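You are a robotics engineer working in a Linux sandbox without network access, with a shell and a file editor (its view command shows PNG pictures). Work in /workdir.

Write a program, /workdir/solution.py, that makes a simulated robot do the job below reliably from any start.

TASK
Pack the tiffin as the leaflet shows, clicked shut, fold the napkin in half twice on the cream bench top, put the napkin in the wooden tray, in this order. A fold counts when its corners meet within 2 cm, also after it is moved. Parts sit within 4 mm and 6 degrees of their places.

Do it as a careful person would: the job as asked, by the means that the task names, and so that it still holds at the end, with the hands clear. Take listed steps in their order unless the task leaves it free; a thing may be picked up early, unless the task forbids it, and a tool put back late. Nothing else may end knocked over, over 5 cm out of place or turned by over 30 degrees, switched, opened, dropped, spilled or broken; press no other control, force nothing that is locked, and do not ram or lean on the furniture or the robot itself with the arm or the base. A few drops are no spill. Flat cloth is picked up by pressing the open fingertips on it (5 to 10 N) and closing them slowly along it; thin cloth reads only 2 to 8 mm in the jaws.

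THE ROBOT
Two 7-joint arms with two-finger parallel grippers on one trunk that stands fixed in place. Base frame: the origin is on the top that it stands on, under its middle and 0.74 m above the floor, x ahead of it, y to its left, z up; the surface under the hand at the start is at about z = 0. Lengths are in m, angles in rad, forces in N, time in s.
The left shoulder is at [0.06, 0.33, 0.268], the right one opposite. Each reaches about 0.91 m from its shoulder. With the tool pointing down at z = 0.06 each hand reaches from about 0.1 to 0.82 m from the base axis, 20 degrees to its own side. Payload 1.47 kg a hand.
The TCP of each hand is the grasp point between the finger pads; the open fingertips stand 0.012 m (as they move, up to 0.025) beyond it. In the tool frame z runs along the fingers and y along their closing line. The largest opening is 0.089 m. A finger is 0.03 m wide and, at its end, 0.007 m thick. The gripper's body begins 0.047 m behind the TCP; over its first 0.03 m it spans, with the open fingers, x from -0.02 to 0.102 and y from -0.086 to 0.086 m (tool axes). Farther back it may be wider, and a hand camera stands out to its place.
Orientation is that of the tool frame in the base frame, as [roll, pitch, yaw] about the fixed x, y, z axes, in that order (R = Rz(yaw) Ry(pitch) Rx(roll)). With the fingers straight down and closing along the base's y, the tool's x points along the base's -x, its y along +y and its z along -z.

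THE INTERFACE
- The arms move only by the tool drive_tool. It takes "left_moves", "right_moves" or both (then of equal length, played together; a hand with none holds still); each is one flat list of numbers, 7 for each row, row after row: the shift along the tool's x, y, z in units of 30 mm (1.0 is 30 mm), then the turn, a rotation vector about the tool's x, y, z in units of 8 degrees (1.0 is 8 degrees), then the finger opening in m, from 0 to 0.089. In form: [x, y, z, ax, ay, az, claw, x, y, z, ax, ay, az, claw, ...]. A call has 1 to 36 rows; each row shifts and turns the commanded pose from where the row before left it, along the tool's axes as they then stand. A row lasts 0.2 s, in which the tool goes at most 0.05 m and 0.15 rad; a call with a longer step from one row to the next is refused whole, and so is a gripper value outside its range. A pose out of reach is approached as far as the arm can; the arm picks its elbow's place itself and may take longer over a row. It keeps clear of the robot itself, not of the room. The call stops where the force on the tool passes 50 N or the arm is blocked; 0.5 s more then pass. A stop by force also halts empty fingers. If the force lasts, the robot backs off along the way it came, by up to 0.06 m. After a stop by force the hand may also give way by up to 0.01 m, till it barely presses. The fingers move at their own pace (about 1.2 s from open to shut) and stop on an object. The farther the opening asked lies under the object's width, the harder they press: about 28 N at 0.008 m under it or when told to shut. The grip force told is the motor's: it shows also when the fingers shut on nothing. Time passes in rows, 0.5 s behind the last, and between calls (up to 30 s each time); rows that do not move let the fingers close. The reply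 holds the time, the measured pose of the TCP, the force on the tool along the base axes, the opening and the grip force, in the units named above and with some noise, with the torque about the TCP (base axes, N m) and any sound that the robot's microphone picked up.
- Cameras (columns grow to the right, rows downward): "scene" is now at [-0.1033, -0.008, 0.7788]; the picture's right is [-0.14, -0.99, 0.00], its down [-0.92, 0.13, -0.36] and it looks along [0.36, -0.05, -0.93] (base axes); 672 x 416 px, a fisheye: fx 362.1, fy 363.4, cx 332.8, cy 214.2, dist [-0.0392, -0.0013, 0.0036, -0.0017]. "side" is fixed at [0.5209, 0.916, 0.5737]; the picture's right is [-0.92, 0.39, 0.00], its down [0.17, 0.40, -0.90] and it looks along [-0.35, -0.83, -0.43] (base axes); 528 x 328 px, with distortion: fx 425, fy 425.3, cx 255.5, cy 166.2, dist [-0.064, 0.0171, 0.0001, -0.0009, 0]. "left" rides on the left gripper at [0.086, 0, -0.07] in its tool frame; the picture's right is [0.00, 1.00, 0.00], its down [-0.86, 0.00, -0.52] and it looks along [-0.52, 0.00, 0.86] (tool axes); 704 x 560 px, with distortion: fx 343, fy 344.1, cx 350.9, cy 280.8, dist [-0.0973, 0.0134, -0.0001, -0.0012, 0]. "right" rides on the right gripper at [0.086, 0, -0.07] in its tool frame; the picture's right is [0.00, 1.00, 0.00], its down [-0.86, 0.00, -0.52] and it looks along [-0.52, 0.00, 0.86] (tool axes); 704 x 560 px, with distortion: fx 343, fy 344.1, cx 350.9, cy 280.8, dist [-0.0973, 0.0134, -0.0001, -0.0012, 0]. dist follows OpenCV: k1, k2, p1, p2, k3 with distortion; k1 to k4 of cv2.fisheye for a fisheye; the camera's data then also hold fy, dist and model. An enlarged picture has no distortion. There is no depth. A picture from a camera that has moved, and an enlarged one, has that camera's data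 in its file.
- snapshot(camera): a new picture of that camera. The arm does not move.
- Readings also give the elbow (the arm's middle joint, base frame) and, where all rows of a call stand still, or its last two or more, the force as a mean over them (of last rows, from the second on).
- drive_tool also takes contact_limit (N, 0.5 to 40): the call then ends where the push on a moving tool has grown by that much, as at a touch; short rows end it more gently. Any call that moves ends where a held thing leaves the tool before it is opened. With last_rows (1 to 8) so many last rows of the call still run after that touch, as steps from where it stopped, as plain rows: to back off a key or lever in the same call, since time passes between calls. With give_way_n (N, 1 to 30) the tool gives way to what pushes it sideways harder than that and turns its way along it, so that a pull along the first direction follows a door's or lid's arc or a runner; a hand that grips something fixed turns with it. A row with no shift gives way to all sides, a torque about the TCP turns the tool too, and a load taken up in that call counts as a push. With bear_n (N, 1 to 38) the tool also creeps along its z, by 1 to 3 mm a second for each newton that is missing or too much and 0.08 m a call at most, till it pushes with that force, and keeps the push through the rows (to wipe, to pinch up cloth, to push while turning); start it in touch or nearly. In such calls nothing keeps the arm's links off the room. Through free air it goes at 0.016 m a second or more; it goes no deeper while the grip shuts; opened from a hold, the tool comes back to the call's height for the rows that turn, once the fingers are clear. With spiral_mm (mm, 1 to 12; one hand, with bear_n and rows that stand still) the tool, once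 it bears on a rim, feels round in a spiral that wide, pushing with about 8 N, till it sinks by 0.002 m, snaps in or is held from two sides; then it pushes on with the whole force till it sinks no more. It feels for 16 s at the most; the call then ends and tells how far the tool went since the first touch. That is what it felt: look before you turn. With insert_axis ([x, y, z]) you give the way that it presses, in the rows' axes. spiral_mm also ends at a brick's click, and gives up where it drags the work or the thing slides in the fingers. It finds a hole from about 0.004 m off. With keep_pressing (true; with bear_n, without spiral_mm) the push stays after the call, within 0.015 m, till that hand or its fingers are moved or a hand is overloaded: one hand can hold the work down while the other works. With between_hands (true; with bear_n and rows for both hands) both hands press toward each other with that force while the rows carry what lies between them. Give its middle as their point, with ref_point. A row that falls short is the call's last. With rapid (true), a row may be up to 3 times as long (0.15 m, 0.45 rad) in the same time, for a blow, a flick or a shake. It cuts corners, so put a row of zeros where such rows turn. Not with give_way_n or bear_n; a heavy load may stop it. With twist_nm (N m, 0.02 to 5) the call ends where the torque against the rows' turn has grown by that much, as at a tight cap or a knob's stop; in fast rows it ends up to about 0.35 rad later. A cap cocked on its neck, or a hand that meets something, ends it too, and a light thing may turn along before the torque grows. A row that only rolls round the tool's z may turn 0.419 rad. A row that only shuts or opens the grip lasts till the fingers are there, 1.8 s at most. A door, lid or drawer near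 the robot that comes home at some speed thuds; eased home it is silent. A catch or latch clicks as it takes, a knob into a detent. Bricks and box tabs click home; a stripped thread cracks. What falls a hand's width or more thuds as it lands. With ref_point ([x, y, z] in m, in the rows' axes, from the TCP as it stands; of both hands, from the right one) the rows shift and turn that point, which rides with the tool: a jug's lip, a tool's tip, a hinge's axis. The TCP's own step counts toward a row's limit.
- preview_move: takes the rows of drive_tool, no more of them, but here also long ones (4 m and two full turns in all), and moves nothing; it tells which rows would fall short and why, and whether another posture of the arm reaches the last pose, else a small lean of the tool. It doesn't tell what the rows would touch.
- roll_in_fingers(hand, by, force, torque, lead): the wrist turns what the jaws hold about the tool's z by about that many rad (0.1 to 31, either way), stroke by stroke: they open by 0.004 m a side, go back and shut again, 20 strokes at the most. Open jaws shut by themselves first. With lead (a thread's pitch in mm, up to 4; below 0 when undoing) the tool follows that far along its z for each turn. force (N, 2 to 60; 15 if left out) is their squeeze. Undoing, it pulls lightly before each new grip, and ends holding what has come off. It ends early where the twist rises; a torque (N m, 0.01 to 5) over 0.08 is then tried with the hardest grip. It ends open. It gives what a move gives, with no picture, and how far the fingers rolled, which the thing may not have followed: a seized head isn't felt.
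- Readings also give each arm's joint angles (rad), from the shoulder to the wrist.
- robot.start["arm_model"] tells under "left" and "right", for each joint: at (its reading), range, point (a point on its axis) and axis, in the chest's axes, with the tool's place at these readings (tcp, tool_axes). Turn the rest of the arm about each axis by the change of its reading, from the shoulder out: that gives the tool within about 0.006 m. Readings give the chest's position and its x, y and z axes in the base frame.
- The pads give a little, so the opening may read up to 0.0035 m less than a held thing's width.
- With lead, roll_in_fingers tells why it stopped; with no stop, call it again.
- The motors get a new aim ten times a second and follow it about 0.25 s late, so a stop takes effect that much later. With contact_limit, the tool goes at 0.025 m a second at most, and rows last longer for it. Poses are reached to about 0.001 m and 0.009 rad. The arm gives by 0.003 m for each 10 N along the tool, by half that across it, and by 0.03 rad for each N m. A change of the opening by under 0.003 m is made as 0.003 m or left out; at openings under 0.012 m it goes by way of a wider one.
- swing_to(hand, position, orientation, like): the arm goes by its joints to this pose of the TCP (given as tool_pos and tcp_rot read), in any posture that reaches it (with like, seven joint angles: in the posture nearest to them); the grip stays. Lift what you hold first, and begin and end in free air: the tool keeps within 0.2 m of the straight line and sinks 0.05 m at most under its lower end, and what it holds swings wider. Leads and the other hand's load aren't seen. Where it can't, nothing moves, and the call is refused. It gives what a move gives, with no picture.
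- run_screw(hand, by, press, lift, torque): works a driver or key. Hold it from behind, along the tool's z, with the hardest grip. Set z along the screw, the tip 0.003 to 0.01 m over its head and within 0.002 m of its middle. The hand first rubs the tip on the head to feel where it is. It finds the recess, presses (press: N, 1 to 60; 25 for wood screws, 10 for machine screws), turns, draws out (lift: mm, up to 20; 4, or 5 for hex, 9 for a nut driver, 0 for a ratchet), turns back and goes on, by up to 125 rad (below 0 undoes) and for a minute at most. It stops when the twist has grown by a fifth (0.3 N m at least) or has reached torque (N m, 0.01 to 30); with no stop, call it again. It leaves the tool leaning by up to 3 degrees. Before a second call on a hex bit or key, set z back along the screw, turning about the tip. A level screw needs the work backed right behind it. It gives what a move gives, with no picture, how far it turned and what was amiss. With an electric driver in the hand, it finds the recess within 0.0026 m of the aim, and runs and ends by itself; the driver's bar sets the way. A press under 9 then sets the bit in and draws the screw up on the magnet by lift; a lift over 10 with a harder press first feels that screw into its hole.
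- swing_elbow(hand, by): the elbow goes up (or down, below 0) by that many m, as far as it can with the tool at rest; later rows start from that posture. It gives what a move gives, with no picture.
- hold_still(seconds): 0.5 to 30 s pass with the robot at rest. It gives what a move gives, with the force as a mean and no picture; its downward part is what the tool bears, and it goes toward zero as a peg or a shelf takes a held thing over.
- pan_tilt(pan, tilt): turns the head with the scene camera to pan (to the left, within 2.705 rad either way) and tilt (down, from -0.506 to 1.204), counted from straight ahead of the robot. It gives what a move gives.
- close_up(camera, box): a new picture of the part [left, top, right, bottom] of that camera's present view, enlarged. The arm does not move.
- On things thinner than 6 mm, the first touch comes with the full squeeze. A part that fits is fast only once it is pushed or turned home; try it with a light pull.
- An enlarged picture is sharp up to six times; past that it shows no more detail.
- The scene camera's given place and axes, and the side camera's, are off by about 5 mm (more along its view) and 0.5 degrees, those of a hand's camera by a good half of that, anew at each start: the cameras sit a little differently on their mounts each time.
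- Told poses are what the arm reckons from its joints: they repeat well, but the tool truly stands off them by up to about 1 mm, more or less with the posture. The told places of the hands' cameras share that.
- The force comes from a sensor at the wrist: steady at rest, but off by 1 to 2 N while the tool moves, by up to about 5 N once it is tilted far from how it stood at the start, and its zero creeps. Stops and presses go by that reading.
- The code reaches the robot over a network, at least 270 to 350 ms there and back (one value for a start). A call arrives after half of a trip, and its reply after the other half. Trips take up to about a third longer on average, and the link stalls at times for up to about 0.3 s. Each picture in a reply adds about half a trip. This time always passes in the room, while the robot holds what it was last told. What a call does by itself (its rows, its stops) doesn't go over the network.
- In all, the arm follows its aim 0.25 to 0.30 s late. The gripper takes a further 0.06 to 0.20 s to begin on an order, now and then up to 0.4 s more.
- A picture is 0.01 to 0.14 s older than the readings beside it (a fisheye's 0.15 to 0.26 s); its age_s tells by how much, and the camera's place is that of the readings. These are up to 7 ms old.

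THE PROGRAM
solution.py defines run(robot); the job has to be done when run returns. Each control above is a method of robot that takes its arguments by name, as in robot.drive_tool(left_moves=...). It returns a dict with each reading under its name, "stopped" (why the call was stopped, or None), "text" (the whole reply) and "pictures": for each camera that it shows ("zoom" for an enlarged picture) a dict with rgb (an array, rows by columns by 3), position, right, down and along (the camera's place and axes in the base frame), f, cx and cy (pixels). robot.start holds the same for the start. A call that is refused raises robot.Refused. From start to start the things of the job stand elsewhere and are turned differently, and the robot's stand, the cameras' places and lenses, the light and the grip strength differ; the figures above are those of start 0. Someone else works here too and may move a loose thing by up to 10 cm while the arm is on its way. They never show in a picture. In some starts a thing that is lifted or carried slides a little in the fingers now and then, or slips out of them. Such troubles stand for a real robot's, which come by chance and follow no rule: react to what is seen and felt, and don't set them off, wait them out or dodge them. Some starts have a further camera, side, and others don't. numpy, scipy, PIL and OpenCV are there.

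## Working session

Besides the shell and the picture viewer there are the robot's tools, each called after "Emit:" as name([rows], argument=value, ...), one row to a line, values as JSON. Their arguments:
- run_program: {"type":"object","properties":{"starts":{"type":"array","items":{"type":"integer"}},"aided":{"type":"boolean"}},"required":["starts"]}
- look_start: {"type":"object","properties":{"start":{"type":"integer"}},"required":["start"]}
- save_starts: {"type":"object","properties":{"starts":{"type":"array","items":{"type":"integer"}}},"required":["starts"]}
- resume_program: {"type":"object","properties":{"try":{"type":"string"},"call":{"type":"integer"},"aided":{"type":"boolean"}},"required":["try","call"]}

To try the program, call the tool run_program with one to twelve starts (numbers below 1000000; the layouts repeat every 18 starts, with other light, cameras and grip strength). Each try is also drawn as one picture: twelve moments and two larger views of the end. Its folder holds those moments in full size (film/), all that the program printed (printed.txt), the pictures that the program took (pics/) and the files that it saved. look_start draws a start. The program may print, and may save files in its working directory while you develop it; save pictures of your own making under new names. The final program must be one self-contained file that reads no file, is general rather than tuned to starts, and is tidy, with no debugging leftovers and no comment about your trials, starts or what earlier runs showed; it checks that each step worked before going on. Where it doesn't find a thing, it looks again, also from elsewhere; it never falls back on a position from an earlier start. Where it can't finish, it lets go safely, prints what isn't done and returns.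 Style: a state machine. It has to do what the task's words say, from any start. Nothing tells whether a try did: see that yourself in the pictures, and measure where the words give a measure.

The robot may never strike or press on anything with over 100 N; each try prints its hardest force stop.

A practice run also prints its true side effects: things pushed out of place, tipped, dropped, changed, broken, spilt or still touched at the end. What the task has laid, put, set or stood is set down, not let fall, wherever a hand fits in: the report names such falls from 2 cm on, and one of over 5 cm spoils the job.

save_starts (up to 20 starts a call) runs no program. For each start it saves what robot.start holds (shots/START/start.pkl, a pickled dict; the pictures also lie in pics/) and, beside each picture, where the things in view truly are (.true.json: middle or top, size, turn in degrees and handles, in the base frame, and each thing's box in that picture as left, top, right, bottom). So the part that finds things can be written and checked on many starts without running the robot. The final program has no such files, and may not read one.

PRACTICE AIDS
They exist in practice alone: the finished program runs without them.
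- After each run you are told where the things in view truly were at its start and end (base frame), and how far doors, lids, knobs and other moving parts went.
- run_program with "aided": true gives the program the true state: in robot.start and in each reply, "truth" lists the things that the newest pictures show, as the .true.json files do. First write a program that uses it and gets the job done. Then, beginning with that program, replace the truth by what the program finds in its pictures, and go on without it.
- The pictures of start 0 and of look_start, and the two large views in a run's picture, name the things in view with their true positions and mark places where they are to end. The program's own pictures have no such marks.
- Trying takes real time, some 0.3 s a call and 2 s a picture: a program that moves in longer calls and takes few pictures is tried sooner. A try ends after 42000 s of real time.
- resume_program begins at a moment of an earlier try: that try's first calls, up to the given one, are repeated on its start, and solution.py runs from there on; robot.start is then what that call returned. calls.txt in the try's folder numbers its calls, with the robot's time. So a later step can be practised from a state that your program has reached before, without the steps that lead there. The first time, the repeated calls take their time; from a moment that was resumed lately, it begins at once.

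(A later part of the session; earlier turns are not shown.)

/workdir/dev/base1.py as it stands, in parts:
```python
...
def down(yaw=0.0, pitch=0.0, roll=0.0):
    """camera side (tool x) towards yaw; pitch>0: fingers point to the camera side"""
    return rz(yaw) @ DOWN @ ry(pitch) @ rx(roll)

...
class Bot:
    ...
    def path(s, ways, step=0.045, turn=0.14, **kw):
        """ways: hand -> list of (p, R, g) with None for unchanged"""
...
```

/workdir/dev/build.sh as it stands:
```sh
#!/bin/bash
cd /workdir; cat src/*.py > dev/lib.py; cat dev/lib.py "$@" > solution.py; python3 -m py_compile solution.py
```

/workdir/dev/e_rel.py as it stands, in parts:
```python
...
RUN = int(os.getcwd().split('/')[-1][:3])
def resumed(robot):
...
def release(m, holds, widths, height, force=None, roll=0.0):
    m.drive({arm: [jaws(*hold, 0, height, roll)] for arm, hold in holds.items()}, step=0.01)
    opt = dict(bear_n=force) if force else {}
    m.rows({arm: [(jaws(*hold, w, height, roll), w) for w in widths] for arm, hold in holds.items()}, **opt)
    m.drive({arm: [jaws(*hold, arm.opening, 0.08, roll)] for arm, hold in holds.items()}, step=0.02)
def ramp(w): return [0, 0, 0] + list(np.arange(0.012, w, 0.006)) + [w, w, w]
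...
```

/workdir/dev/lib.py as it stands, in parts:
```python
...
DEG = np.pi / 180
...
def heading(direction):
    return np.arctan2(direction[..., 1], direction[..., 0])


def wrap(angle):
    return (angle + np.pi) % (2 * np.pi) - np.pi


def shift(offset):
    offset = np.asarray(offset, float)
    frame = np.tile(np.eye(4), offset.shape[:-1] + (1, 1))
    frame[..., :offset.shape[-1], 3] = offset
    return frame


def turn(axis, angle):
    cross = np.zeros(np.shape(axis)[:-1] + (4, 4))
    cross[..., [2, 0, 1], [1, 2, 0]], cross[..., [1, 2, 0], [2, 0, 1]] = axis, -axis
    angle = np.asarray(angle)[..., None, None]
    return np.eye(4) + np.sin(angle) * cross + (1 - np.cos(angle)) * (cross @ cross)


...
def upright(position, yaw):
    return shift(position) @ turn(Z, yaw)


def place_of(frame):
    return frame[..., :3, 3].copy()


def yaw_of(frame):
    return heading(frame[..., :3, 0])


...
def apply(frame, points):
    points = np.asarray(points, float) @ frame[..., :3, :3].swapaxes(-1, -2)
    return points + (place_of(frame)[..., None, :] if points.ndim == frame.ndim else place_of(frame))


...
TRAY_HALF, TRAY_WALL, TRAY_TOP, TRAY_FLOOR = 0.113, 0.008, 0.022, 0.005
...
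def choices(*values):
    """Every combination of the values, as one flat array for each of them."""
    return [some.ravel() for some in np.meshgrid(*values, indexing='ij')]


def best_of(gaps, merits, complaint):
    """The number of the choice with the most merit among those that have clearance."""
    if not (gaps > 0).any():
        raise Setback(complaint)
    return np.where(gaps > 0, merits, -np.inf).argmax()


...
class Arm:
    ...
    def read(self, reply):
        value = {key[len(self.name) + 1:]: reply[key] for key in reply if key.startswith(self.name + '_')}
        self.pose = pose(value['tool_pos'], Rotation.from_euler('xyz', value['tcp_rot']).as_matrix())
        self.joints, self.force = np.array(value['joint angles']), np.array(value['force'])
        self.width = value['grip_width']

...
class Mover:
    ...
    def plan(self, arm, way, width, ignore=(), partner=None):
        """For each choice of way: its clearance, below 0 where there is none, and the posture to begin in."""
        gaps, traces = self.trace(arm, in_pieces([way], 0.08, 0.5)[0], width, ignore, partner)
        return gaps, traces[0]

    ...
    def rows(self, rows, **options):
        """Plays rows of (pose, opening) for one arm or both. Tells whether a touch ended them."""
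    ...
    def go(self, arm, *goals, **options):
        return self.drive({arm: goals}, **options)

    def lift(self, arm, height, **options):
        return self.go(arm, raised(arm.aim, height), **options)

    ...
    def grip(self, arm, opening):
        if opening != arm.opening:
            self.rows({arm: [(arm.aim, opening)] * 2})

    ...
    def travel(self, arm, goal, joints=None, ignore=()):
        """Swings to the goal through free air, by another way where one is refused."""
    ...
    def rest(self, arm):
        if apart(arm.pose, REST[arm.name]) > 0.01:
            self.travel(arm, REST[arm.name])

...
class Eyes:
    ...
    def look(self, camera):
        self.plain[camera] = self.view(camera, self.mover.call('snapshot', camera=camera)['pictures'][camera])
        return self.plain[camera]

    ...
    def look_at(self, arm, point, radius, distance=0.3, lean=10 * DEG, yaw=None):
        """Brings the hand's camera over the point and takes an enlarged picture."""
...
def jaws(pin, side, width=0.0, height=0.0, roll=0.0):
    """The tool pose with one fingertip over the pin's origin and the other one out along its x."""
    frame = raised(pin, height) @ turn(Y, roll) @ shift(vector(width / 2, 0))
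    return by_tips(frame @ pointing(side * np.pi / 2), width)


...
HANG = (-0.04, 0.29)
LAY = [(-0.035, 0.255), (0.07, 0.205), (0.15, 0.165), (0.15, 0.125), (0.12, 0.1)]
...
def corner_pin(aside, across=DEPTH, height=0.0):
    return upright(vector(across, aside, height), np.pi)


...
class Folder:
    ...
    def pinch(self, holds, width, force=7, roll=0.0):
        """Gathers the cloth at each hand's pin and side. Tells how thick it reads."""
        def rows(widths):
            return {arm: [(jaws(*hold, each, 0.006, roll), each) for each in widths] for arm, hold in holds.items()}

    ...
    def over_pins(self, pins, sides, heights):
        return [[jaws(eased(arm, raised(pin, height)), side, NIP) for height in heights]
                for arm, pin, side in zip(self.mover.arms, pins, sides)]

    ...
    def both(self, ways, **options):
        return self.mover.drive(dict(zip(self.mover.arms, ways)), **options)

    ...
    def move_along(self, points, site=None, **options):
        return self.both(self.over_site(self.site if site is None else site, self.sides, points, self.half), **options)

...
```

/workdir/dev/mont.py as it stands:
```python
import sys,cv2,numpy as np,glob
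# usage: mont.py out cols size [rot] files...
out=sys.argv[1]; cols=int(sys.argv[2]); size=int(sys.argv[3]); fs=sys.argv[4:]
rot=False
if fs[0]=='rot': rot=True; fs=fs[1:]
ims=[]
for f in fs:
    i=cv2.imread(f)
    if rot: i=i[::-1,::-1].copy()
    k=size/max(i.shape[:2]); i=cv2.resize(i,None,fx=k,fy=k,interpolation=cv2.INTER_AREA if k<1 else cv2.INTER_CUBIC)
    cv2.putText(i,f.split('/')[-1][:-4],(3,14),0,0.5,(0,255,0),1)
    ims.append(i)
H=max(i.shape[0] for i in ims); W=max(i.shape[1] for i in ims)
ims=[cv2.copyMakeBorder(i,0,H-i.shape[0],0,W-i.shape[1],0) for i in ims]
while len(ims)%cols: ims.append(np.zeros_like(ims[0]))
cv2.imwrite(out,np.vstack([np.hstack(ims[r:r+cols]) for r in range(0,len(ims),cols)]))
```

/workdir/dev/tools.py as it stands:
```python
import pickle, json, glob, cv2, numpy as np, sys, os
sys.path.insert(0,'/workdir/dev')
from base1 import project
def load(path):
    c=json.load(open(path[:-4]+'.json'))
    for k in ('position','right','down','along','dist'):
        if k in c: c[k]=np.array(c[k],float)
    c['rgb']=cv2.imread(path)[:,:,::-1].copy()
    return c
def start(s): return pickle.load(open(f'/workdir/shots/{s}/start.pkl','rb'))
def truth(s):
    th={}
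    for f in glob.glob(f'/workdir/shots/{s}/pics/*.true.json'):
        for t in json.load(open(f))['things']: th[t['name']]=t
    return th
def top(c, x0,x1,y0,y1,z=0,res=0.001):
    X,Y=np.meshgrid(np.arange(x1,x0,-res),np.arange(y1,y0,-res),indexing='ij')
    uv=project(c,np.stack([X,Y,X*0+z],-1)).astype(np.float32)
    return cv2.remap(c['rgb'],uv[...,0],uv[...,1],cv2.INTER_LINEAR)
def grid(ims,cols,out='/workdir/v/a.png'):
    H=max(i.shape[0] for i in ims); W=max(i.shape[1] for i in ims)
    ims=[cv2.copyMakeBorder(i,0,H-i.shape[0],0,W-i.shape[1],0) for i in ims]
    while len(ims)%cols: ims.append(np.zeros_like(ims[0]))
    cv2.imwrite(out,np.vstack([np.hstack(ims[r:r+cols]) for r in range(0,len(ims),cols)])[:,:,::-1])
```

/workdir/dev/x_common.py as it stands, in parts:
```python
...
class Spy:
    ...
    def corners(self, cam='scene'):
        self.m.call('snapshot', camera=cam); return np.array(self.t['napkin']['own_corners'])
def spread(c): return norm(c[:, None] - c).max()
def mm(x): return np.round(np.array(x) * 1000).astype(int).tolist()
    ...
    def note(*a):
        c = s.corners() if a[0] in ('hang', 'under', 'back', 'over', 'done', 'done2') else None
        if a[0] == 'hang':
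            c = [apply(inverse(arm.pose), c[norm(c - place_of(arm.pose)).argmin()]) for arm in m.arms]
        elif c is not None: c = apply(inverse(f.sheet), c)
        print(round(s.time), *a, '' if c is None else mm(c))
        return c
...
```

View /workdir/v/a.png

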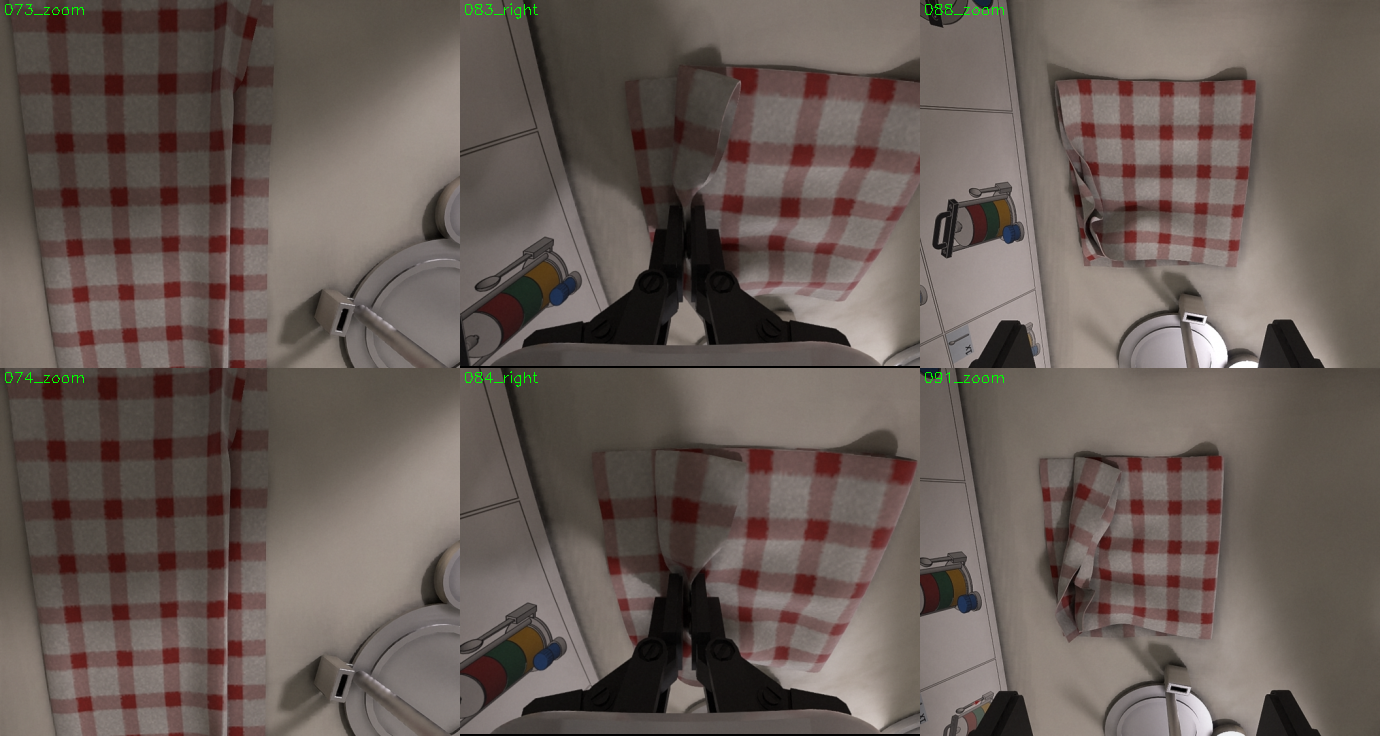

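```bash
cd /workdir
python3 - <<'EOF'
s=open('/workdir/dev/e_rel.py').read()
open('/workdir/dev/x_resume.py','w').write(s[:s.index('V = [')])
EOF
cat > dev/e_mid.py <<'EOF'
V = [dict(nip=0.06, force=9, x=0.075, c=(0.035, 0.05, 5)), dict(nip=0.045, force=7, x=0.085, c=(0.025, 0.04, 8))]
def trail(m, arm, frame, side, points, **k):
    m.go(arm, *[jaws(frame @ shift((s, 0, z)), side, 0, 0, r * DEG) for s, z, r in points], step=0.015, **k)
def run(robot):
  try:
    v = V[RUN % len(V)]; print(v)
    m, s, e, f = resumed(robot); arm = m.right
    K = s.corners(); a, b = K[2] * [1, 1, 0], K[3] * [1, 1, 0]
    f.sheet = upright((a + b) / 2, heading(b - a) - np.pi / 2)
    nip = v['nip']; mid = f.sheet @ upright((v['x'], 0), -np.pi / 2); side = 1
    pin = mid @ shift(-nip / 2 * X)
    m.grip(arm, nip); m.travel(arm, jaws(pin, side, nip, 0.1))
    m.go(arm, jaws(pin, side, nip, 0.03), jaws(pin, side, nip, 0.006), step=0.015)
    ws = [nip] * 4 + [*np.linspace(nip, 0.012, int(nip / 0.0055))[1:], 0, 0]
    m.rows({arm: [(jaws(mid @ shift(-w / 2 * X), side, w, 0.006), w) for w in ws]}, bear_n=v['force'])
    m.rows({arm: [(jaws(mid, side, 0, 0.006), 0)] * 3}); print('w', arm.width); f.note('over'); e.look('right')
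    trail(m, arm, mid, side, [(0, 0.18, 0)]); f.note('over'); e.look('left'); e.look('right')
    trail(m, arm, mid, side, [(-0.13, 0.18, 0), (-0.11, 0.15, 10), (0.08, 0.02, 30), (0.1, 0.012, 30)]); f.note('over')
    m.rows({arm: [(arm.aim @ shift((0, 0, -0.01)), 0.03)] * 4}); m.go(arm, arm.aim @ shift((0, 0, -0.06))); m.lift(arm, 0.05)
    K = f.note('done2'); print('spread', mm(spread(K)))
    e.look_at(arm, apply(mid, 0.05 * X), 0.15)
    # carry
    depth, nip, roll = v['c']
    edge = mid @ shift((-K[:, 1].mean() + 0.147, 0))
    pin = edge @ shift(-depth * X)
    m.grip(arm, nip); m.travel(arm, jaws(pin, side, nip, 0.1, roll * DEG))
    print('pinch', f.pinch({arm: (pin, side)}, nip, 8, roll * DEG)); f.note('over')
    trail(m, arm, pin, side, [(-0.02, 0.08, 0), (-0.06, 0.19, 0)]); f.note('over'); e.look('left')
    trail(m, arm, mid, side, [(-0.13, 0.18, 0), (-0.11, 0.15, 10), (0.08, 0.02, 30), (0.1, 0.012, 30)])
    m.rows({arm: [(arm.aim @ shift((0, 0, -0.01)), 0.03)] * 4}); m.go(arm, arm.aim @ shift((0, 0, -0.06))); m.lift(arm, 0.05)
    K = f.note('done2'); print('spread', mm(spread(K)))
    e.look_at(arm, apply(mid, 0.05 * X), 0.15)
  except Exception as x: print('EXC', traceback.format_exc()[-400:])
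EOF
dev/build.sh dev/x_common.py dev/x_resume.py dev/e_mid.py
```

```text
(no output)
```

Emit:
resume_program(try="027_start17", call=55, aided=true)

```text
start 17: the program ran to its end; ended at 175 s after 15 calls; force stops 0; side effects: napkin is still touched; picture: runs/028_start17/film.png
truly, at the start (base frame, m): tiffin carrier middle [0.309, 0.25, 0.077], turned -102.0 degrees; yellow tin middle [0.417, 0.585, 0.029], turned -90.0 degrees; green tin middle [0.417, 0.465, 0.029], turned -90.0 degrees; red tin middle [0.307, 0.613, 0.029], turned 103.0 degrees; pickle pot middle [0.21, 0.622, 0.022], turned -90.0 degrees; steel cover middle [0.307, 0.505, 0.022], turned -91.0 degrees; tiffin spoon middle [0.159, 0.62, 0.066], turned -90.0 degrees; salt pot middle [0.206, 0.509, 0.027], turned -4.0 degrees; pickle lid middle [0.295, 0.403, 0.016], turned 152.0 degrees; carrying handle middle [0.098, 0.454, 0.012], turned -44.0 degrees; salt lid middle [0.21, 0.427, 0.016], turned 90.0 degrees; napkin middle [0.306, 0.07, 0.015], its own corners [[0.288, 0.019, 0.001], [0.206, 0.072, 0.03], [0.262, 0.203, 0.031], [0.458, 0.036, 0.003]], 39% lying open; cream bench top top [0.282, 0.175, 0.0], turned 90.0 degrees; napkin tray top [0.264, -0.183, 0.005], turned -85.0 degrees; leaflet middle [0.555, 0.062, 0.133], turned -91.0 degrees; wooden tray middle [0.264, -0.183, 0.011], turned -85.0 degrees
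truly, at the end (base frame, m): tiffin carrier middle [0.309, 0.25, 0.077], turned -102.0 degrees; yellow tin middle [0.417, 0.585, 0.029], turned -90.0 degrees; green tin middle [0.417, 0.465, 0.029], turned -90.0 degrees; red tin middle [0.307, 0.613, 0.029], turned 103.0 degrees; pickle pot middle [0.21, 0.622, 0.022], turned -90.0 degrees; steel cover middle [0.307, 0.505, 0.022], turned -91.0 degrees; tiffin spoon middle [0.159, 0.62, 0.066], turned -90.0 degrees; salt pot middle [0.206, 0.509, 0.027], turned -4.0 degrees; pickle lid middle [0.295, 0.403, 0.016], turned 152.0 degrees; carrying handle middle [0.098, 0.454, 0.012], turned -44.0 degrees; salt lid middle [0.21, 0.427, 0.016], turned 90.0 degrees; napkin middle [0.24, 0.065, 0.006], its own corners [[0.305, 0.136, 0.003], [0.277, 0.083, 0.001], [0.318, 0.134, 0.001], [0.324, 0.132, 0.002]], 25% lying open; cream bench top top [0.282, 0.175, 0.0], turned 90.0 degrees; napkin tray top [0.264, -0.183, 0.005], turned -85.0 degrees; wooden tray middle [0.264, -0.183, 0.011], turned -85.0 degrees; yellow chopping board middle [0.302, 0.525, 0.023], turned -90.0 degrees
{'nip': 0.06, 'force': 9, 'x': 0.075, 'c': (0.035, 0.05, 5)}
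w 0.0024
159 over [[4, 115, 3], [12, -122, 2], [2, -135, 1], [1, 135, 2]]
164 over [[44, 49, 55], [20, -13, 49], [6, -6, 38], [9, 0, 32]]
173 over [[5, 30, 3], [57, 3, 1], [6, 44, 1], [8, 50, 3]]
EXC  "solution.py", line 703, in rows
    return self.judge(stopped, missed and 'bear_n' not in options, touch='contact_limit' in options)
           ~~~~~~~~~~^^^^^^^^^^^^^^^^^^^^^^^^^^^^^^^^^^^^^^^^^^^^^^^^^^^^^^^^^^^^^^^^^^^^^^^^^^^^^^^
  File "solution.py", line 712, in judge
    raise Setback(f'a move fell short ({stopped or "out of reach"})')
<run_path>.Setback: a move fell short (out of reach)
```

Emit:
resume_program(try="027_start17", call=55, aided=true)

```text
start 17: the program ran to its end; ended at 172 s after 16 calls; force stops 0; side effects: none; picture: runs/029_start17/film.png
truly, at the start (base frame, m): tiffin carrier middle [0.309, 0.25, 0.077], turned -102.0 degrees; yellow tin middle [0.417, 0.585, 0.029], turned -90.0 degrees; green tin middle [0.417, 0.465, 0.029], turned -90.0 degrees; red tin middle [0.307, 0.613, 0.029], turned 103.0 degrees; pickle pot middle [0.21, 0.622, 0.022], turned -90.0 degrees; steel cover middle [0.307, 0.505, 0.022], turned -91.0 degrees; tiffin spoon middle [0.159, 0.62, 0.066], turned -90.0 degrees; salt pot middle [0.206, 0.509, 0.027], turned -4.0 degrees; pickle lid middle [0.295, 0.403, 0.016], turned 152.0 degrees; carrying handle middle [0.098, 0.454, 0.012], turned -44.0 degrees; salt lid middle [0.21, 0.427, 0.016], turned 90.0 degrees; napkin middle [0.306, 0.07, 0.015], its own corners [[0.288, 0.019, 0.001], [0.206, 0.072, 0.03], [0.262, 0.203, 0.031], [0.458, 0.036, 0.003]], 39% lying open; cream bench top top [0.282, 0.175, 0.0], turned 90.0 degrees; napkin tray top [0.264, -0.183, 0.005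], turned -85.0 degrees; leaflet middle [0.555, 0.062, 0.133], turned -91.0 degrees; wooden tray middle [0.264, -0.183, 0.011], turned -85.0 degrees
truly, at the end (base frame, m): tiffin carrier middle [0.309, 0.25, 0.077], turned -102.0 degrees; yellow tin middle [0.417, 0.585, 0.029], turned -90.0 degrees; green tin middle [0.417, 0.465, 0.029], turned -90.0 degrees; red tin middle [0.307, 0.613, 0.029], turned 103.0 degrees; pickle pot middle [0.21, 0.622, 0.022], turned -90.0 degrees; steel cover middle [0.307, 0.505, 0.022], turned -91.0 degrees; tiffin spoon middle [0.159, 0.62, 0.066], turned -90.0 degrees; salt pot middle [0.206, 0.509, 0.027], turned -4.0 degrees; pickle lid middle [0.295, 0.403, 0.016], turned 152.0 degrees; carrying handle middle [0.098, 0.454, 0.012], turned -44.0 degrees; salt lid middle [0.21, 0.427, 0.016], turned 90.0 degrees; napkin middle [0.244, 0.058, 0.009], its own corners [[0.315, 0.132, 0.007], [0.306, 0.099, 0.003], [0.305, 0.115, 0.001], [0.312, 0.12, 0.001]], 25% lying open; cream bench top top [0.282, 0.175, 0.0], turned 90.0 degrees; napkin tray top [0.264, -0.183, 0.005], turned -85.0 degrees; wooden tray middle [0.264, -0.183, 0.011], turned -85.0 degrees; yellow chopping board middle [0.302, 0.525, 0.023], turned -90.0 degrees
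{'nip': 0.045, 'force': 7, 'x': 0.085, 'c': (0.025, 0.04, 8)}
w 0.0032
154 over [[11, 132, 5], [24, -130, 2], [12, -139, 1], [4, 141, 1]]
158 over [[14, 20, 47], [41, -23, 40], [29, -3, 30], [22, 12, 27]]
168 over [[8, 40, 7], [41, 32, 3], [25, 31, 1], [20, 38, 1]]
EXC  "solution.py", line 703, in rows
    return self.judge(stopped, missed and 'bear_n' not in options, touch='contact_limit' in options)
           ~~~~~~~~~~^^^^^^^^^^^^^^^^^^^^^^^^^^^^^^^^^^^^^^^^^^^^^^^^^^^^^^^^^^^^^^^^^^^^^^^^^^^^^^^
  File "solution.py", line 712, in judge
    raise Setback(f'a move fell short ({stopped or "out of reach"})')
<run_path>.Setback: a move fell short (out of reach)
```

```bash
cd /workdir && python3 dev/mont.py v/a.png 4 350 $(for r in 028 029; do ls runs/${r}_start17/pics/*{zoom,right}.png | sort; done)
```

```text
(no output)
```

View /workdir/v/a.png

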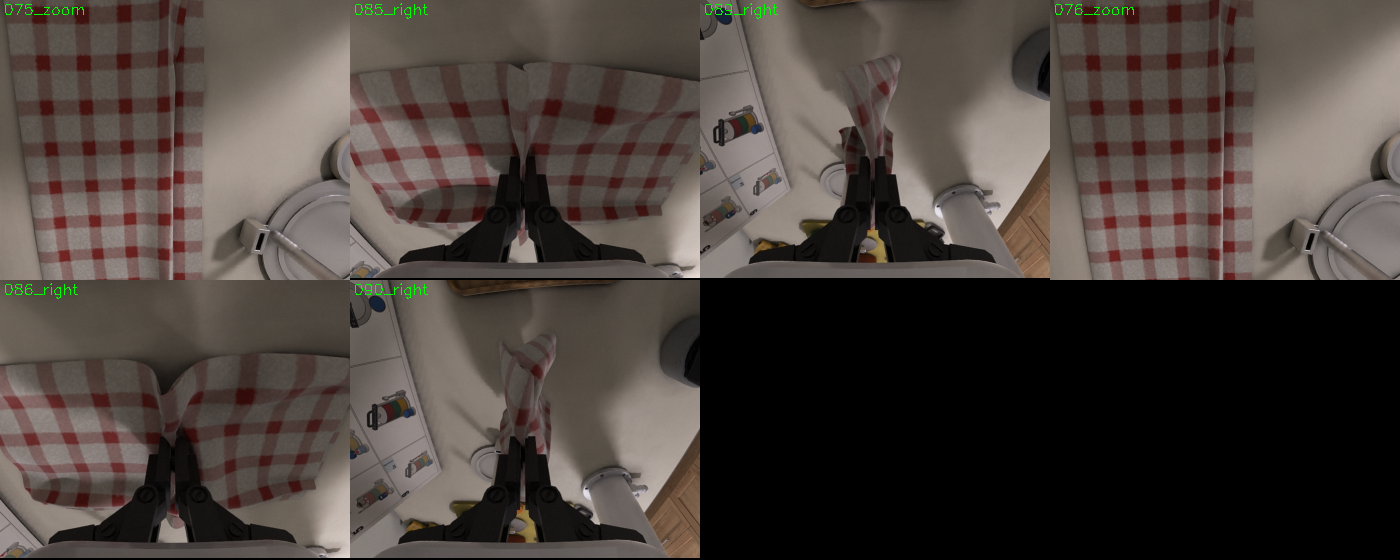

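```bash
cd /workdir && python3 - <<'EOF'
import sys; sys.path.insert(0,'dev')
from tools import *
a=top(load('runs/027_start17/pics/074_zoom.png'),0.12,0.44,-0.05,0.16,res=0.0006)
b=cv2.imread('runs/026_start17/pics/083_right.png')[:,:,::-1]
a=np.clip(a*1.6,0,255).astype(np.uint8); b=np.clip(b*1.6,0,255).astype(np.uint8)
grid([a,b[30:563,150:550]],2)
EOF
```

```text
(no output)
```

View /workdir/v/a.png

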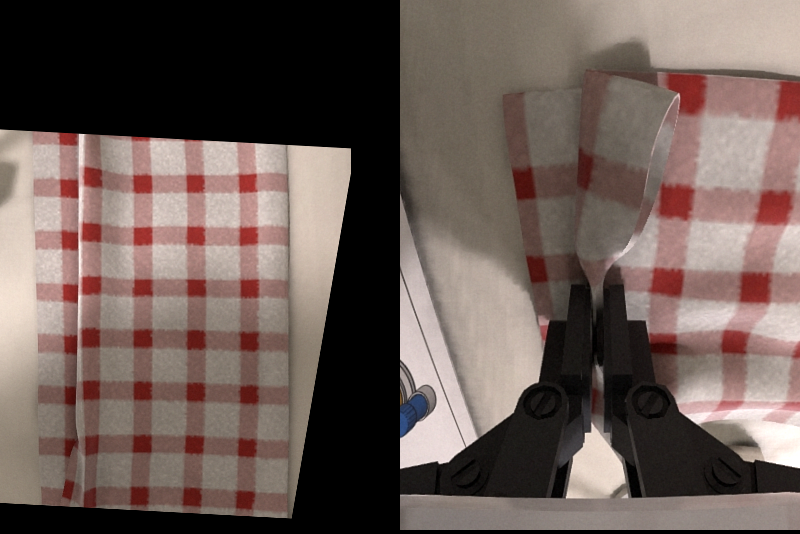

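```bash
cd /workdir
cat > dev/e_h.py <<'EOF'
V = [dict(land=[(0.06, 0.075), (0.012, 0.045), (0.014, 0.03), (0.034, 0.006)], r1=(0.04, 0.006, None, 0), e=(0.028, 0.04, 2), c=(1, 0.035, 0.05, 5)),
     dict(land=[(0.06, 0.075), (0.02, 0.045), (0.02, 0.03), (0.034, 0.006)], r1=(0.03, 0.005, 2, 0), e=(0.02, 0.032, 2), c=(-1, 0.03, 0.045, 5))]
def run(robot):
  try:
    v = V[RUN % len(V)]; print(v)
    m, s, e, f = resumed(robot)
    K = s.corners(); a, b = K[2] * [1, 1, 0], K[3] * [1, 1, 0]
    f.sheet = upright((a + b) / 2, heading(b - a) - np.pi / 2); f.sides = (1, 1); f.half = 0.131; f.site = upright((0.275, 0.127), -np.pi / 2)
    f.move_along(v['land'], f.sheet, step=0.012); f.note('back')
    w, h, force, roll = v['r1']
    release(m, {arm: (f.sheet @ corner_pin(end * f.half), side) for arm, end, side in zip(m.arms, (-1, 1), f.sides)}, ramp(w), h, force, roll * DEG)
    f.move_along([HANG]); K = f.note('done')
    m.rest(m.left); arm = m.right
    e.look_at(arm, apply(f.sheet, 0.075 * X), 0.17, 0.36)
    depth, nip, roll = v['e']; side = 1
    end = f.sheet @ upright((K[:, 0].mean() + 0.065, K[[0, 3], 1].mean()), -np.pi / 2)
    pin = end @ corner_pin(0, depth); site = end @ shift(0.05 * X)
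    def along(site, points, side=side, **k): m.go(arm, *[jaws(site @ corner_pin(0, *p), side) for p in points], **k)
    side = 1 if yaw_of(jaws(pin, 1)) > 0 else -1
    m.grip(arm, nip); m.travel(arm, jaws(pin, side, nip, 0.1))
    print('pinch', f.pinch({arm: (pin, side)}, nip, 8, roll * DEG))
    along(end, [(0.06, 0.1), (0.12, 0.29)], side, step=0.025); f.note('over')
    along(site, [HANG, *LAY], side, step=0.015); K = f.note('over'); e.look('right')
    low = K[np.argsort(K[:, 2])[:2]].mean(0); site = shift((place_of(f.sheet @ shift((low[0] + 0.065, low[1]))) - place_of(site))) @ site
    along(site, [(x - 0.034 + depth, z) for x, z in v['land']], side, step=0.012); f.note('over'); e.look('right')
    release(m, {arm: (site @ corner_pin(0, depth), side)}, ramp(nip), 0.008)
    K = f.note('done2'); print('spread', mm(spread(K)))
    e.look_at(arm, apply(site, 0.075 * X), 0.13)
    which, depth, nip, roll = v['c']
    edge = site @ shift(0.075 * X) @ turn(Z, np.pi * (which > 0)) @ shift(-0.073 * X)
    yaws, sides = choices(np.arange(4) * np.pi / 2, (1, -1))
    pin = edge @ corner_pin(0, depth); trays = m.room.tray @ turn(Z, yaws) @ shift((-0.06, 0, TRAY_FLOOR))
    points = [(0.2, 0.17), (0.18, 0.14), (depth + 0.005, 0.025), (depth, 0.01)]
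    way = [jaws(pin, sides, nip, 0.1), jaws(pin, sides, nip, 0), jaws(pin, sides, 0, 0.2)] + [jaws(trays @ corner_pin(0, *p), sides) for p in points]
    gaps, postures = m.plan(arm, way, nip); i = best_of(gaps, np.minimum(gaps, 0.015) - 0.01 * abs(wrap(yaw_of(trays) - yaw_of(edge))), 'no'); side = sides[i]
    m.grip(arm, nip); m.travel(arm, way[0][i], postures[i])
    print('pinch', f.pinch({arm: (pin, side)}, nip, 8, roll * DEG)); f.note('over')
    along(edge, [(0.05, 0.07), (0.09, 0.19)], side, step=0.025); f.note('over'); e.look('right')
    along(trays[i], points[:1], side, step=0.025); along(trays[i], points[1:], side, step=0.012)
    release(m, {arm: (trays[i] @ corner_pin(0, depth), side)}, ramp(nip - 0.01), 0.008)
    K = f.note('done2'); print('spread', mm(spread(K)))
    e.look_at(arm, place_of(m.room.tray), 0.14)
  except Exception as x: print('EXC', traceback.format_exc().count('\n'), [l for l in traceback.format_exc().splitlines() if 'in run' in l], x)
EOF
dev/build.sh dev/x_common.py dev/x_resume.py dev/e_h.py
```

```text
(no output)
```

Emit:
resume_program(try="023_start17", call=43, aided=true)

```text
start 17: the program ran to its end; ended at 177 s after 31 calls; force stops 0; side effects: none; picture: runs/030_start17/film.png
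truly, at the start (base frame, m): tiffin carrier middle [0.309, 0.25, 0.077], turned -102.0 degrees; yellow tin middle [0.417, 0.585, 0.029], turned -90.0 degrees; green tin middle [0.417, 0.465, 0.029], turned -90.0 degrees; red tin middle [0.307, 0.613, 0.029], turned 103.0 degrees; pickle pot middle [0.21, 0.622, 0.022], turned -90.0 degrees; steel cover middle [0.307, 0.505, 0.022], turned -91.0 degrees; tiffin spoon middle [0.159, 0.62, 0.066], turned -90.0 degrees; salt pot middle [0.206, 0.509, 0.027], turned -4.0 degrees; pickle lid middle [0.295, 0.403, 0.016], turned 152.0 degrees; carrying handle middle [0.098, 0.454, 0.012], turned -44.0 degrees; salt lid middle [0.21, 0.427, 0.016], turned 90.0 degrees; napkin middle [0.306, 0.07, 0.015], its own corners [[0.288, 0.019, 0.001], [0.206, 0.072, 0.03], [0.262, 0.203, 0.031], [0.458, 0.036, 0.003]], 39% lying open; cream bench top top [0.282, 0.175, 0.0], turned 90.0 degrees; napkin tray top [0.264, -0.183, 0.005], turned -85.0 degrees; leaflet middle [0.555, 0.062, 0.133], turned -91.0 degrees; wooden tray middle [0.264, -0.183, 0.011], turned -85.0 degrees
truly, at the end (base frame, m): tiffin carrier middle [0.309, 0.25, 0.077], turned -102.0 degrees; yellow tin middle [0.417, 0.585, 0.029], turned -90.0 degrees; green tin middle [0.417, 0.465, 0.029], turned -90.0 degrees; red tin middle [0.307, 0.613, 0.029], turned 103.0 degrees; pickle pot middle [0.21, 0.622, 0.022], turned -90.0 degrees; steel cover middle [0.307, 0.505, 0.022], turned -91.0 degrees; tiffin spoon middle [0.159, 0.62, 0.066], turned -90.0 degrees; salt pot middle [0.206, 0.509, 0.027], turned -4.0 degrees; pickle lid middle [0.295, 0.403, 0.016], turned 152.0 degrees; carrying handle middle [0.098, 0.454, 0.012], turned -44.0 degrees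; salt lid middle [0.21, 0.427, 0.016], turned 90.0 degrees; napkin middle [0.322, 0.069, 0.007], its own corners [[0.359, 0.099, 0.007], [0.372, 0.137, 0.003], [0.366, 0.123, 0.001], [0.361, 0.092, 0.006]], 24% lying open; cream bench top top [0.282, 0.175, 0.0], turned 90.0 degrees; napkin tray top [0.264, -0.183, 0.005], turned -85.0 degrees; leaflet middle [0.555, 0.062, 0.133], turned -91.0 degrees; wooden tray middle [0.264, -0.183, 0.011], turned -85.0 degrees
{'land': [(0.06, 0.075), (0.012, 0.045), (0.014, 0.03), (0.034, 0.006)], 'r1': (0.04, 0.006, None, 0), 'e': (0.028, 0.04, 2), 'c': (1, 0.035, 0.05, 5)}
121 back [[23, 153, 7], [22, -149, 2], [-1, -152, 1], [-8, 152, 2]]
130 done [[18, 152, 9], [20, -149, 6], [-2, -151, 1], [-9, 152, 2]]
pinch [0.002]
153 over [[66, 74, 269], [18, 7, 1], [23, 7, 1], [66, 65, 258]]
161 over [[44, 23, 61], [2, 75, 2], [17, 69, 1], [58, 16, 65]]
167 over [[46, 64, 6], [3, 76, 3], [18, 70, 1], [53, 64, 4]]
174 done2 [[38, 86, 7], [0, 99, 3], [14, 93, 1], [45, 88, 6]]
spread 46
EXC 7 ['  File "solution.py", line 1279, in run'] no
```

Emit:
resume_program(try="023_start17", call=43, aided=true)

```text
start 17: the program ran to its end; ended at 215 s after 51 calls; force stops 0; side effects: none; picture: runs/031_start17/film.png
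truly, at the start (base frame, m): tiffin carrier middle [0.309, 0.25, 0.077], turned -102.0 degrees; yellow tin middle [0.417, 0.585, 0.029], turned -90.0 degrees; green tin middle [0.417, 0.465, 0.029], turned -90.0 degrees; red tin middle [0.307, 0.613, 0.029], turned 103.0 degrees; pickle pot middle [0.21, 0.622, 0.022], turned -90.0 degrees; steel cover middle [0.307, 0.505, 0.022], turned -91.0 degrees; tiffin spoon middle [0.159, 0.62, 0.066], turned -90.0 degrees; salt pot middle [0.206, 0.509, 0.027], turned -4.0 degrees; pickle lid middle [0.295, 0.403, 0.016], turned 152.0 degrees; carrying handle middle [0.098, 0.454, 0.012], turned -44.0 degrees; salt lid middle [0.21, 0.427, 0.016], turned 90.0 degrees; napkin middle [0.306, 0.07, 0.015], its own corners [[0.288, 0.019, 0.001], [0.206, 0.072, 0.03], [0.262, 0.203, 0.031], [0.458, 0.036, 0.003]], 39% lying open; cream bench top top [0.282, 0.175, 0.0], turned 90.0 degrees; napkin tray top [0.264, -0.183, 0.005], turned -85.0 degrees; leaflet middle [0.555, 0.062, 0.133], turned -91.0 degrees; wooden tray middle [0.264, -0.183, 0.011], turned -85.0 degrees
truly, at the end (base frame, m): tiffin carrier middle [0.309, 0.25, 0.077], turned -102.0 degrees; yellow tin middle [0.417, 0.585, 0.029], turned -90.0 degrees; green tin middle [0.417, 0.465, 0.029], turned -90.0 degrees; red tin middle [0.307, 0.613, 0.029], turned 103.0 degrees; pickle pot middle [0.21, 0.622, 0.022], turned -90.0 degrees; steel cover middle [0.307, 0.505, 0.022], turned -91.0 degrees; tiffin spoon middle [0.159, 0.62, 0.066], turned -90.0 degrees; salt pot middle [0.206, 0.509, 0.027], turned -4.0 degrees; pickle lid middle [0.295, 0.403, 0.016], turned 152.0 degrees; carrying handle middle [0.098, 0.454, 0.012], turned -44.0 degrees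; salt lid middle [0.21, 0.427, 0.016], turned 90.0 degrees; napkin middle [0.285, -0.077, 0.016], its own corners [[0.258, -0.22, 0.006], [0.317, -0.017, 0.041], [0.272, 0.063, 0.019], [0.221, -0.067, 0.001]], 29% lying open; cream bench top top [0.282, 0.175, 0.0], turned 90.0 degrees; napkin tray top [0.264, -0.183, 0.005], turned -85.0 degrees; wooden tray middle [0.264, -0.183, 0.011], turned -85.0 degrees; yellow chopping board middle [0.302, 0.525, 0.023], turned -90.0 degrees
{'land': [(0.06, 0.075), (0.02, 0.045), (0.02, 0.03), (0.034, 0.006)], 'r1': (0.03, 0.005, 2, 0), 'e': (0.02, 0.032, 2), 'c': (-1, 0.03, 0.045, 5)}
121 back [[23, 154, 7], [22, -149, 2], [-2, -151, 1], [-3, 153, 2]]
129 done [[-4, 149, 2], [21, -149, 5], [-3, -150, 1], [-9, 152, 2]]
pinch [0.002]
152 over [[64, 67, 244], [30, 14, 2], [22, 9, 1], [150, 21, 150]]
160 over [[67, 2, 44], [54, 43, 3], [31, 53, 1], [151, -9, 7]]
165 over [[102, 31, 2], [56, 43, 1], [31, 54, 1], [155, -7, 4]]
171 done2 [[102, 34, 3], [57, 44, 2], [31, 54, 1], [155, -6, 4]]
spread 138
pinch [0.01]
188 over [[101, 0, 2], [55, 7, 1], [30, 20, 1], [156, -41, 3]]
191 over [[117, -32, 153], [77, -4, 4], [40, 1, 1], [179, -6, 35]]
206 done2 [[358, -13, 6], [155, 45, 41], [75, 0, 19], [205, -51, 1]]
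spread 284
```

```bash
cd /workdir && cat > dev/lastpics.sh <<'EOF'
#!/bin/bash
# lastpics.sh cols size n(last per run) runs...
cd /workdir; c=$1; z=$2; n=$3; shift 3
python3 dev/mont.py v/a.png $c $z $(for r in "$@"; do ls runs/${r}*/pics/*{zoom,right}.png 2>/dev/null | sort | tail -$n; done)
python3 -c "
import cv2,numpy as np
i=cv2.imread('v/a.png'); cv2.imwrite('v/a.png',(255*(i/255.)**0.7).astype(np.uint8))"
EOF
chmod +x dev/lastpics.sh; dev/lastpics.sh 6 250 6 030 031
```

```text
(no output)
```

View /workdir/v/a.png

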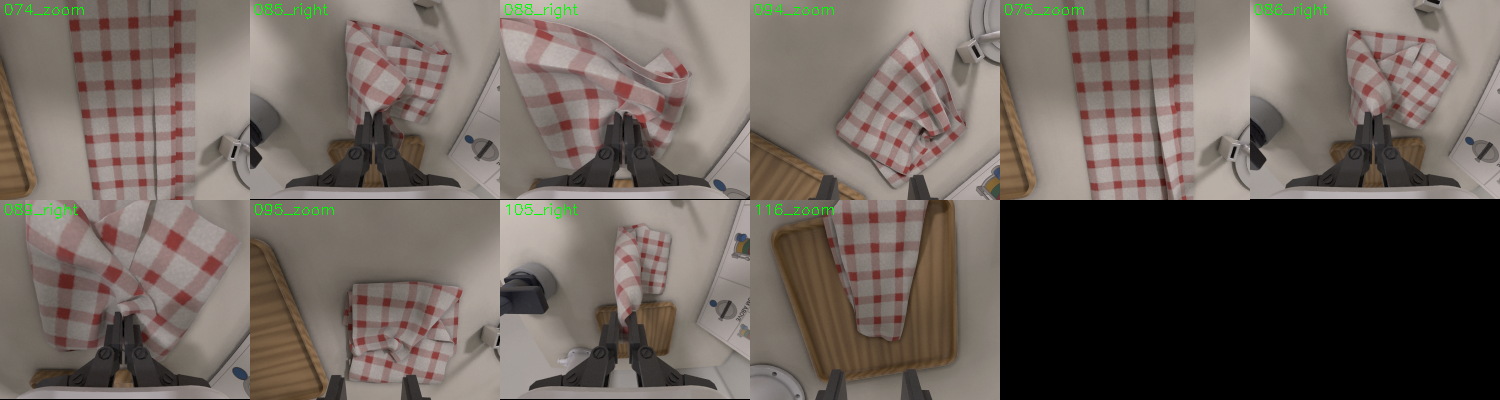

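```bash
cd /workdir
python3 - <<'EOF'
import sys; sys.path.insert(0,'dev')
from tools import *
g=lambda a:(255*(a/255.)**0.7).astype(np.uint8)
print(sorted(os.listdir('runs/030_start17/film'))[:14])
ims=[g(top(load(f),0.11,0.45,-0.05,0.16,res=0.0007)) for f in ('runs/030_start17/pics/074_zoom.png','runs/031_start17/pics/075_zoom.png')]
ims+=[g(cv2.imread('runs/030_start17/pics/085_right.png')[:485,150:550,::-1])]
grid(ims,3)
EOF
ls runs/030_start17/pics | grep png | tr '\n' ' '; ls runs/023_start17/pics | grep png | tr '\n' ' '
```

```text
['00_0s.png', '01_28s.png', '02_42s.png', '03_65s.png', '04_78s.png', '05_100s.png', '06_113s.png', '07_121s.png', '08_130s.png', '09_153s.png', '10_162s.png', '11_177s.png']
059_scene.png 060_scene.png 062_scene.png 068_scene.png 074_zoom.png 082_scene.png 084_scene.png 085_right.png 087_scene.png 088_right.png 092_scene.png 094_zoom.png 000_left.png 000_right.png 000_scene.png 000_side.png 003_zoom.png 022_scene.png 033_zoom.png 042_zoom.png 043_zoom.png 053_scene.png 056_zoom.png 057_zoom.png 058_scene.png 060_scene.png 066_scene.png 072_zoom.png 080_scene.png 084_scene.png 086_zoom.png 
```

View /workdir/v/a.png

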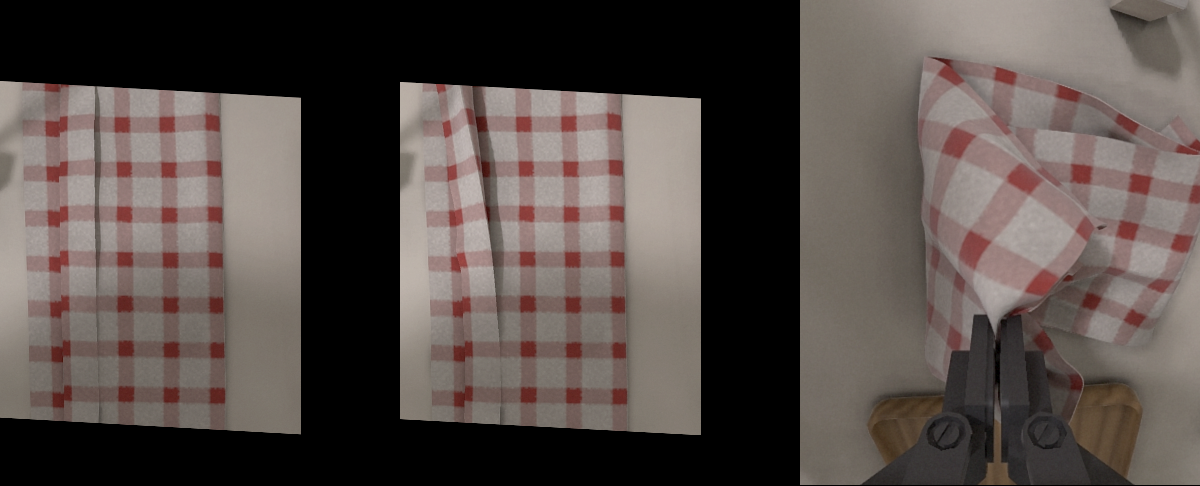

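```bash
cd /workdir && sed -n 28,40p runs/023_start17/calls.txt | tr '\n' ';' && cat > dev/e_d.py <<'EOF'
V = [dict(depth=0.016, nip=0.026, roll=4, land=[(0.07, 0.065), (0.03, 0.03), (0.016, 0.008)], r1=(0.03, 0.006, None, 0)),
     dict(depth=0.034, nip=0.03, roll=0, land=[(0.06, 0.075), (0.02, 0.045), (0.02, 0.03), (0.034, 0.006)], r1=(0.032, 0.005, 5, 0)),
     dict(depth=0.024, nip=0.034, roll=4, land=[(0.06, 0.07), (0.024, 0.035), (0.024, 0.008)], r1=(0.034, 0.006, None, 0))]
def trail(m, arm, frame, side, points, **k):
    m.go(arm, *[jaws(frame @ shift((s, 0, z)), side, 0, 0, r * DEG) for s, z, r in points], step=0.015, **k)
def middle(m, e, f, arm, mid, side, nip=0.045, force=7):
    pin = mid @ shift(-nip / 2 * X)
    m.grip(arm, nip); m.travel(arm, jaws(pin, side, nip, 0.1))
    m.go(arm, jaws(pin, side, nip, 0.03), jaws(pin, side, nip, 0.006), step=0.015)
    ws = [nip] * 4 + [*np.linspace(nip, 0.012, int(nip / 0.0055))[1:], 0, 0]
    m.rows({arm: [(jaws(mid @ shift(-w / 2 * X), side, w, 0.006), w) for w in ws]}, bear_n=force)
    m.rows({arm: [(jaws(mid, side, 0, 0.006), 0)] * 3}); print('w', arm.width); f.note('over')
    trail(m, arm, mid, side, [(0, 0.18, 0)]); f.note('over')
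    trail(m, arm, mid, side, [(-0.12, 0.18, 0), (-0.1, 0.15, 5), (0.08, 0.02, 20), (0.09, 0.012, 20)])
    m.rows({arm: [(arm.aim @ shift((0, 0, -0.01)), 0.03)] * 4}); m.go(arm, arm.aim @ shift((0, 0, -0.06))); m.lift(arm, 0.05)
    K = f.note('done2'); print('spread', mm(spread(K)))
    e.look_at(arm, apply(mid, 0.05 * X), 0.15)
def run(robot):
  try:
    v = V[RUN % len(V)]; print(v)
    m, s, e, f = resumed(robot)
    K = s.corners(); a, b = K[1] * [1, 1, 0], K[0] * [1, 1, 0]
    held = upright((a + b) / 2, heading(b - a) - np.pi / 2); f.sides = (1, 1); f.site = upright((0.275, 0.127), -np.pi / 2)
    pins = [held @ corner_pin(end * 0.133, v['depth']) for end in (-1, 1)]
    m.rows({arm: [(arm.aim, v['nip'])] * 2 for arm in m.arms})
    print(f.pinch(dict(zip(m.arms, zip(pins, f.sides))), v['nip'], 7, v['roll'] * DEG).round(4))
    f.both(f.over_pins(pins, f.sides, [0.22]), step=0.03); f.half = 0.133
    up = 0.034 - v['depth']
    f.move_along([HANG], step=0.03); f.note('hang')
    f.move_along([HANG, *[(x, z + up / 2) for x, z in LAY]], step=0.015)
    K = s.corners(); a, b = K[2] * [1, 1, 0], K[3] * [1, 1, 0]
    f.sheet = upright((a + b) / 2, heading(b - a) - np.pi / 2)
    f.move_along(v['land'], f.sheet, step=0.012); f.note('back')
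    w, h, force, roll = v['r1']
    release(m, {arm: (f.sheet @ corner_pin(end * f.half, v['depth']), side) for arm, end, side in zip(m.arms, (-1, 1), f.sides)}, ramp(w), h, force, roll * DEG)
    f.move_along([HANG]); K = f.note('done')
    m.rest(m.left); arm = m.right
    e.look_at(arm, apply(f.sheet, 0.075 * X), 0.17, 0.36)
    middle(m, e, f, arm, f.sheet @ upright((0.075, 0), np.pi / 2), -1)
  except Exception as x: print('EXC', [l for l in traceback.format_exc().splitlines() if 'in run' in l], x)
EOF
dev/build.sh dev/x_common.py dev/x_resume.py dev/e_d.py
```

```text
28 85.0 s swing_to;29 86.2 s drive_tool;30 88.5 s drive_tool;31 88.9 s close_up;32 89.7 s close_up;33 93.1 s drive_tool;34 96.0 s drive_tool;35 97.5 s drive_tool;36 99.9 s drive_tool;37 102.4 s drive_tool;38 106.7 s drive_tool;39 107.0 s snapshot;40 112.9 s drive_tool;
```

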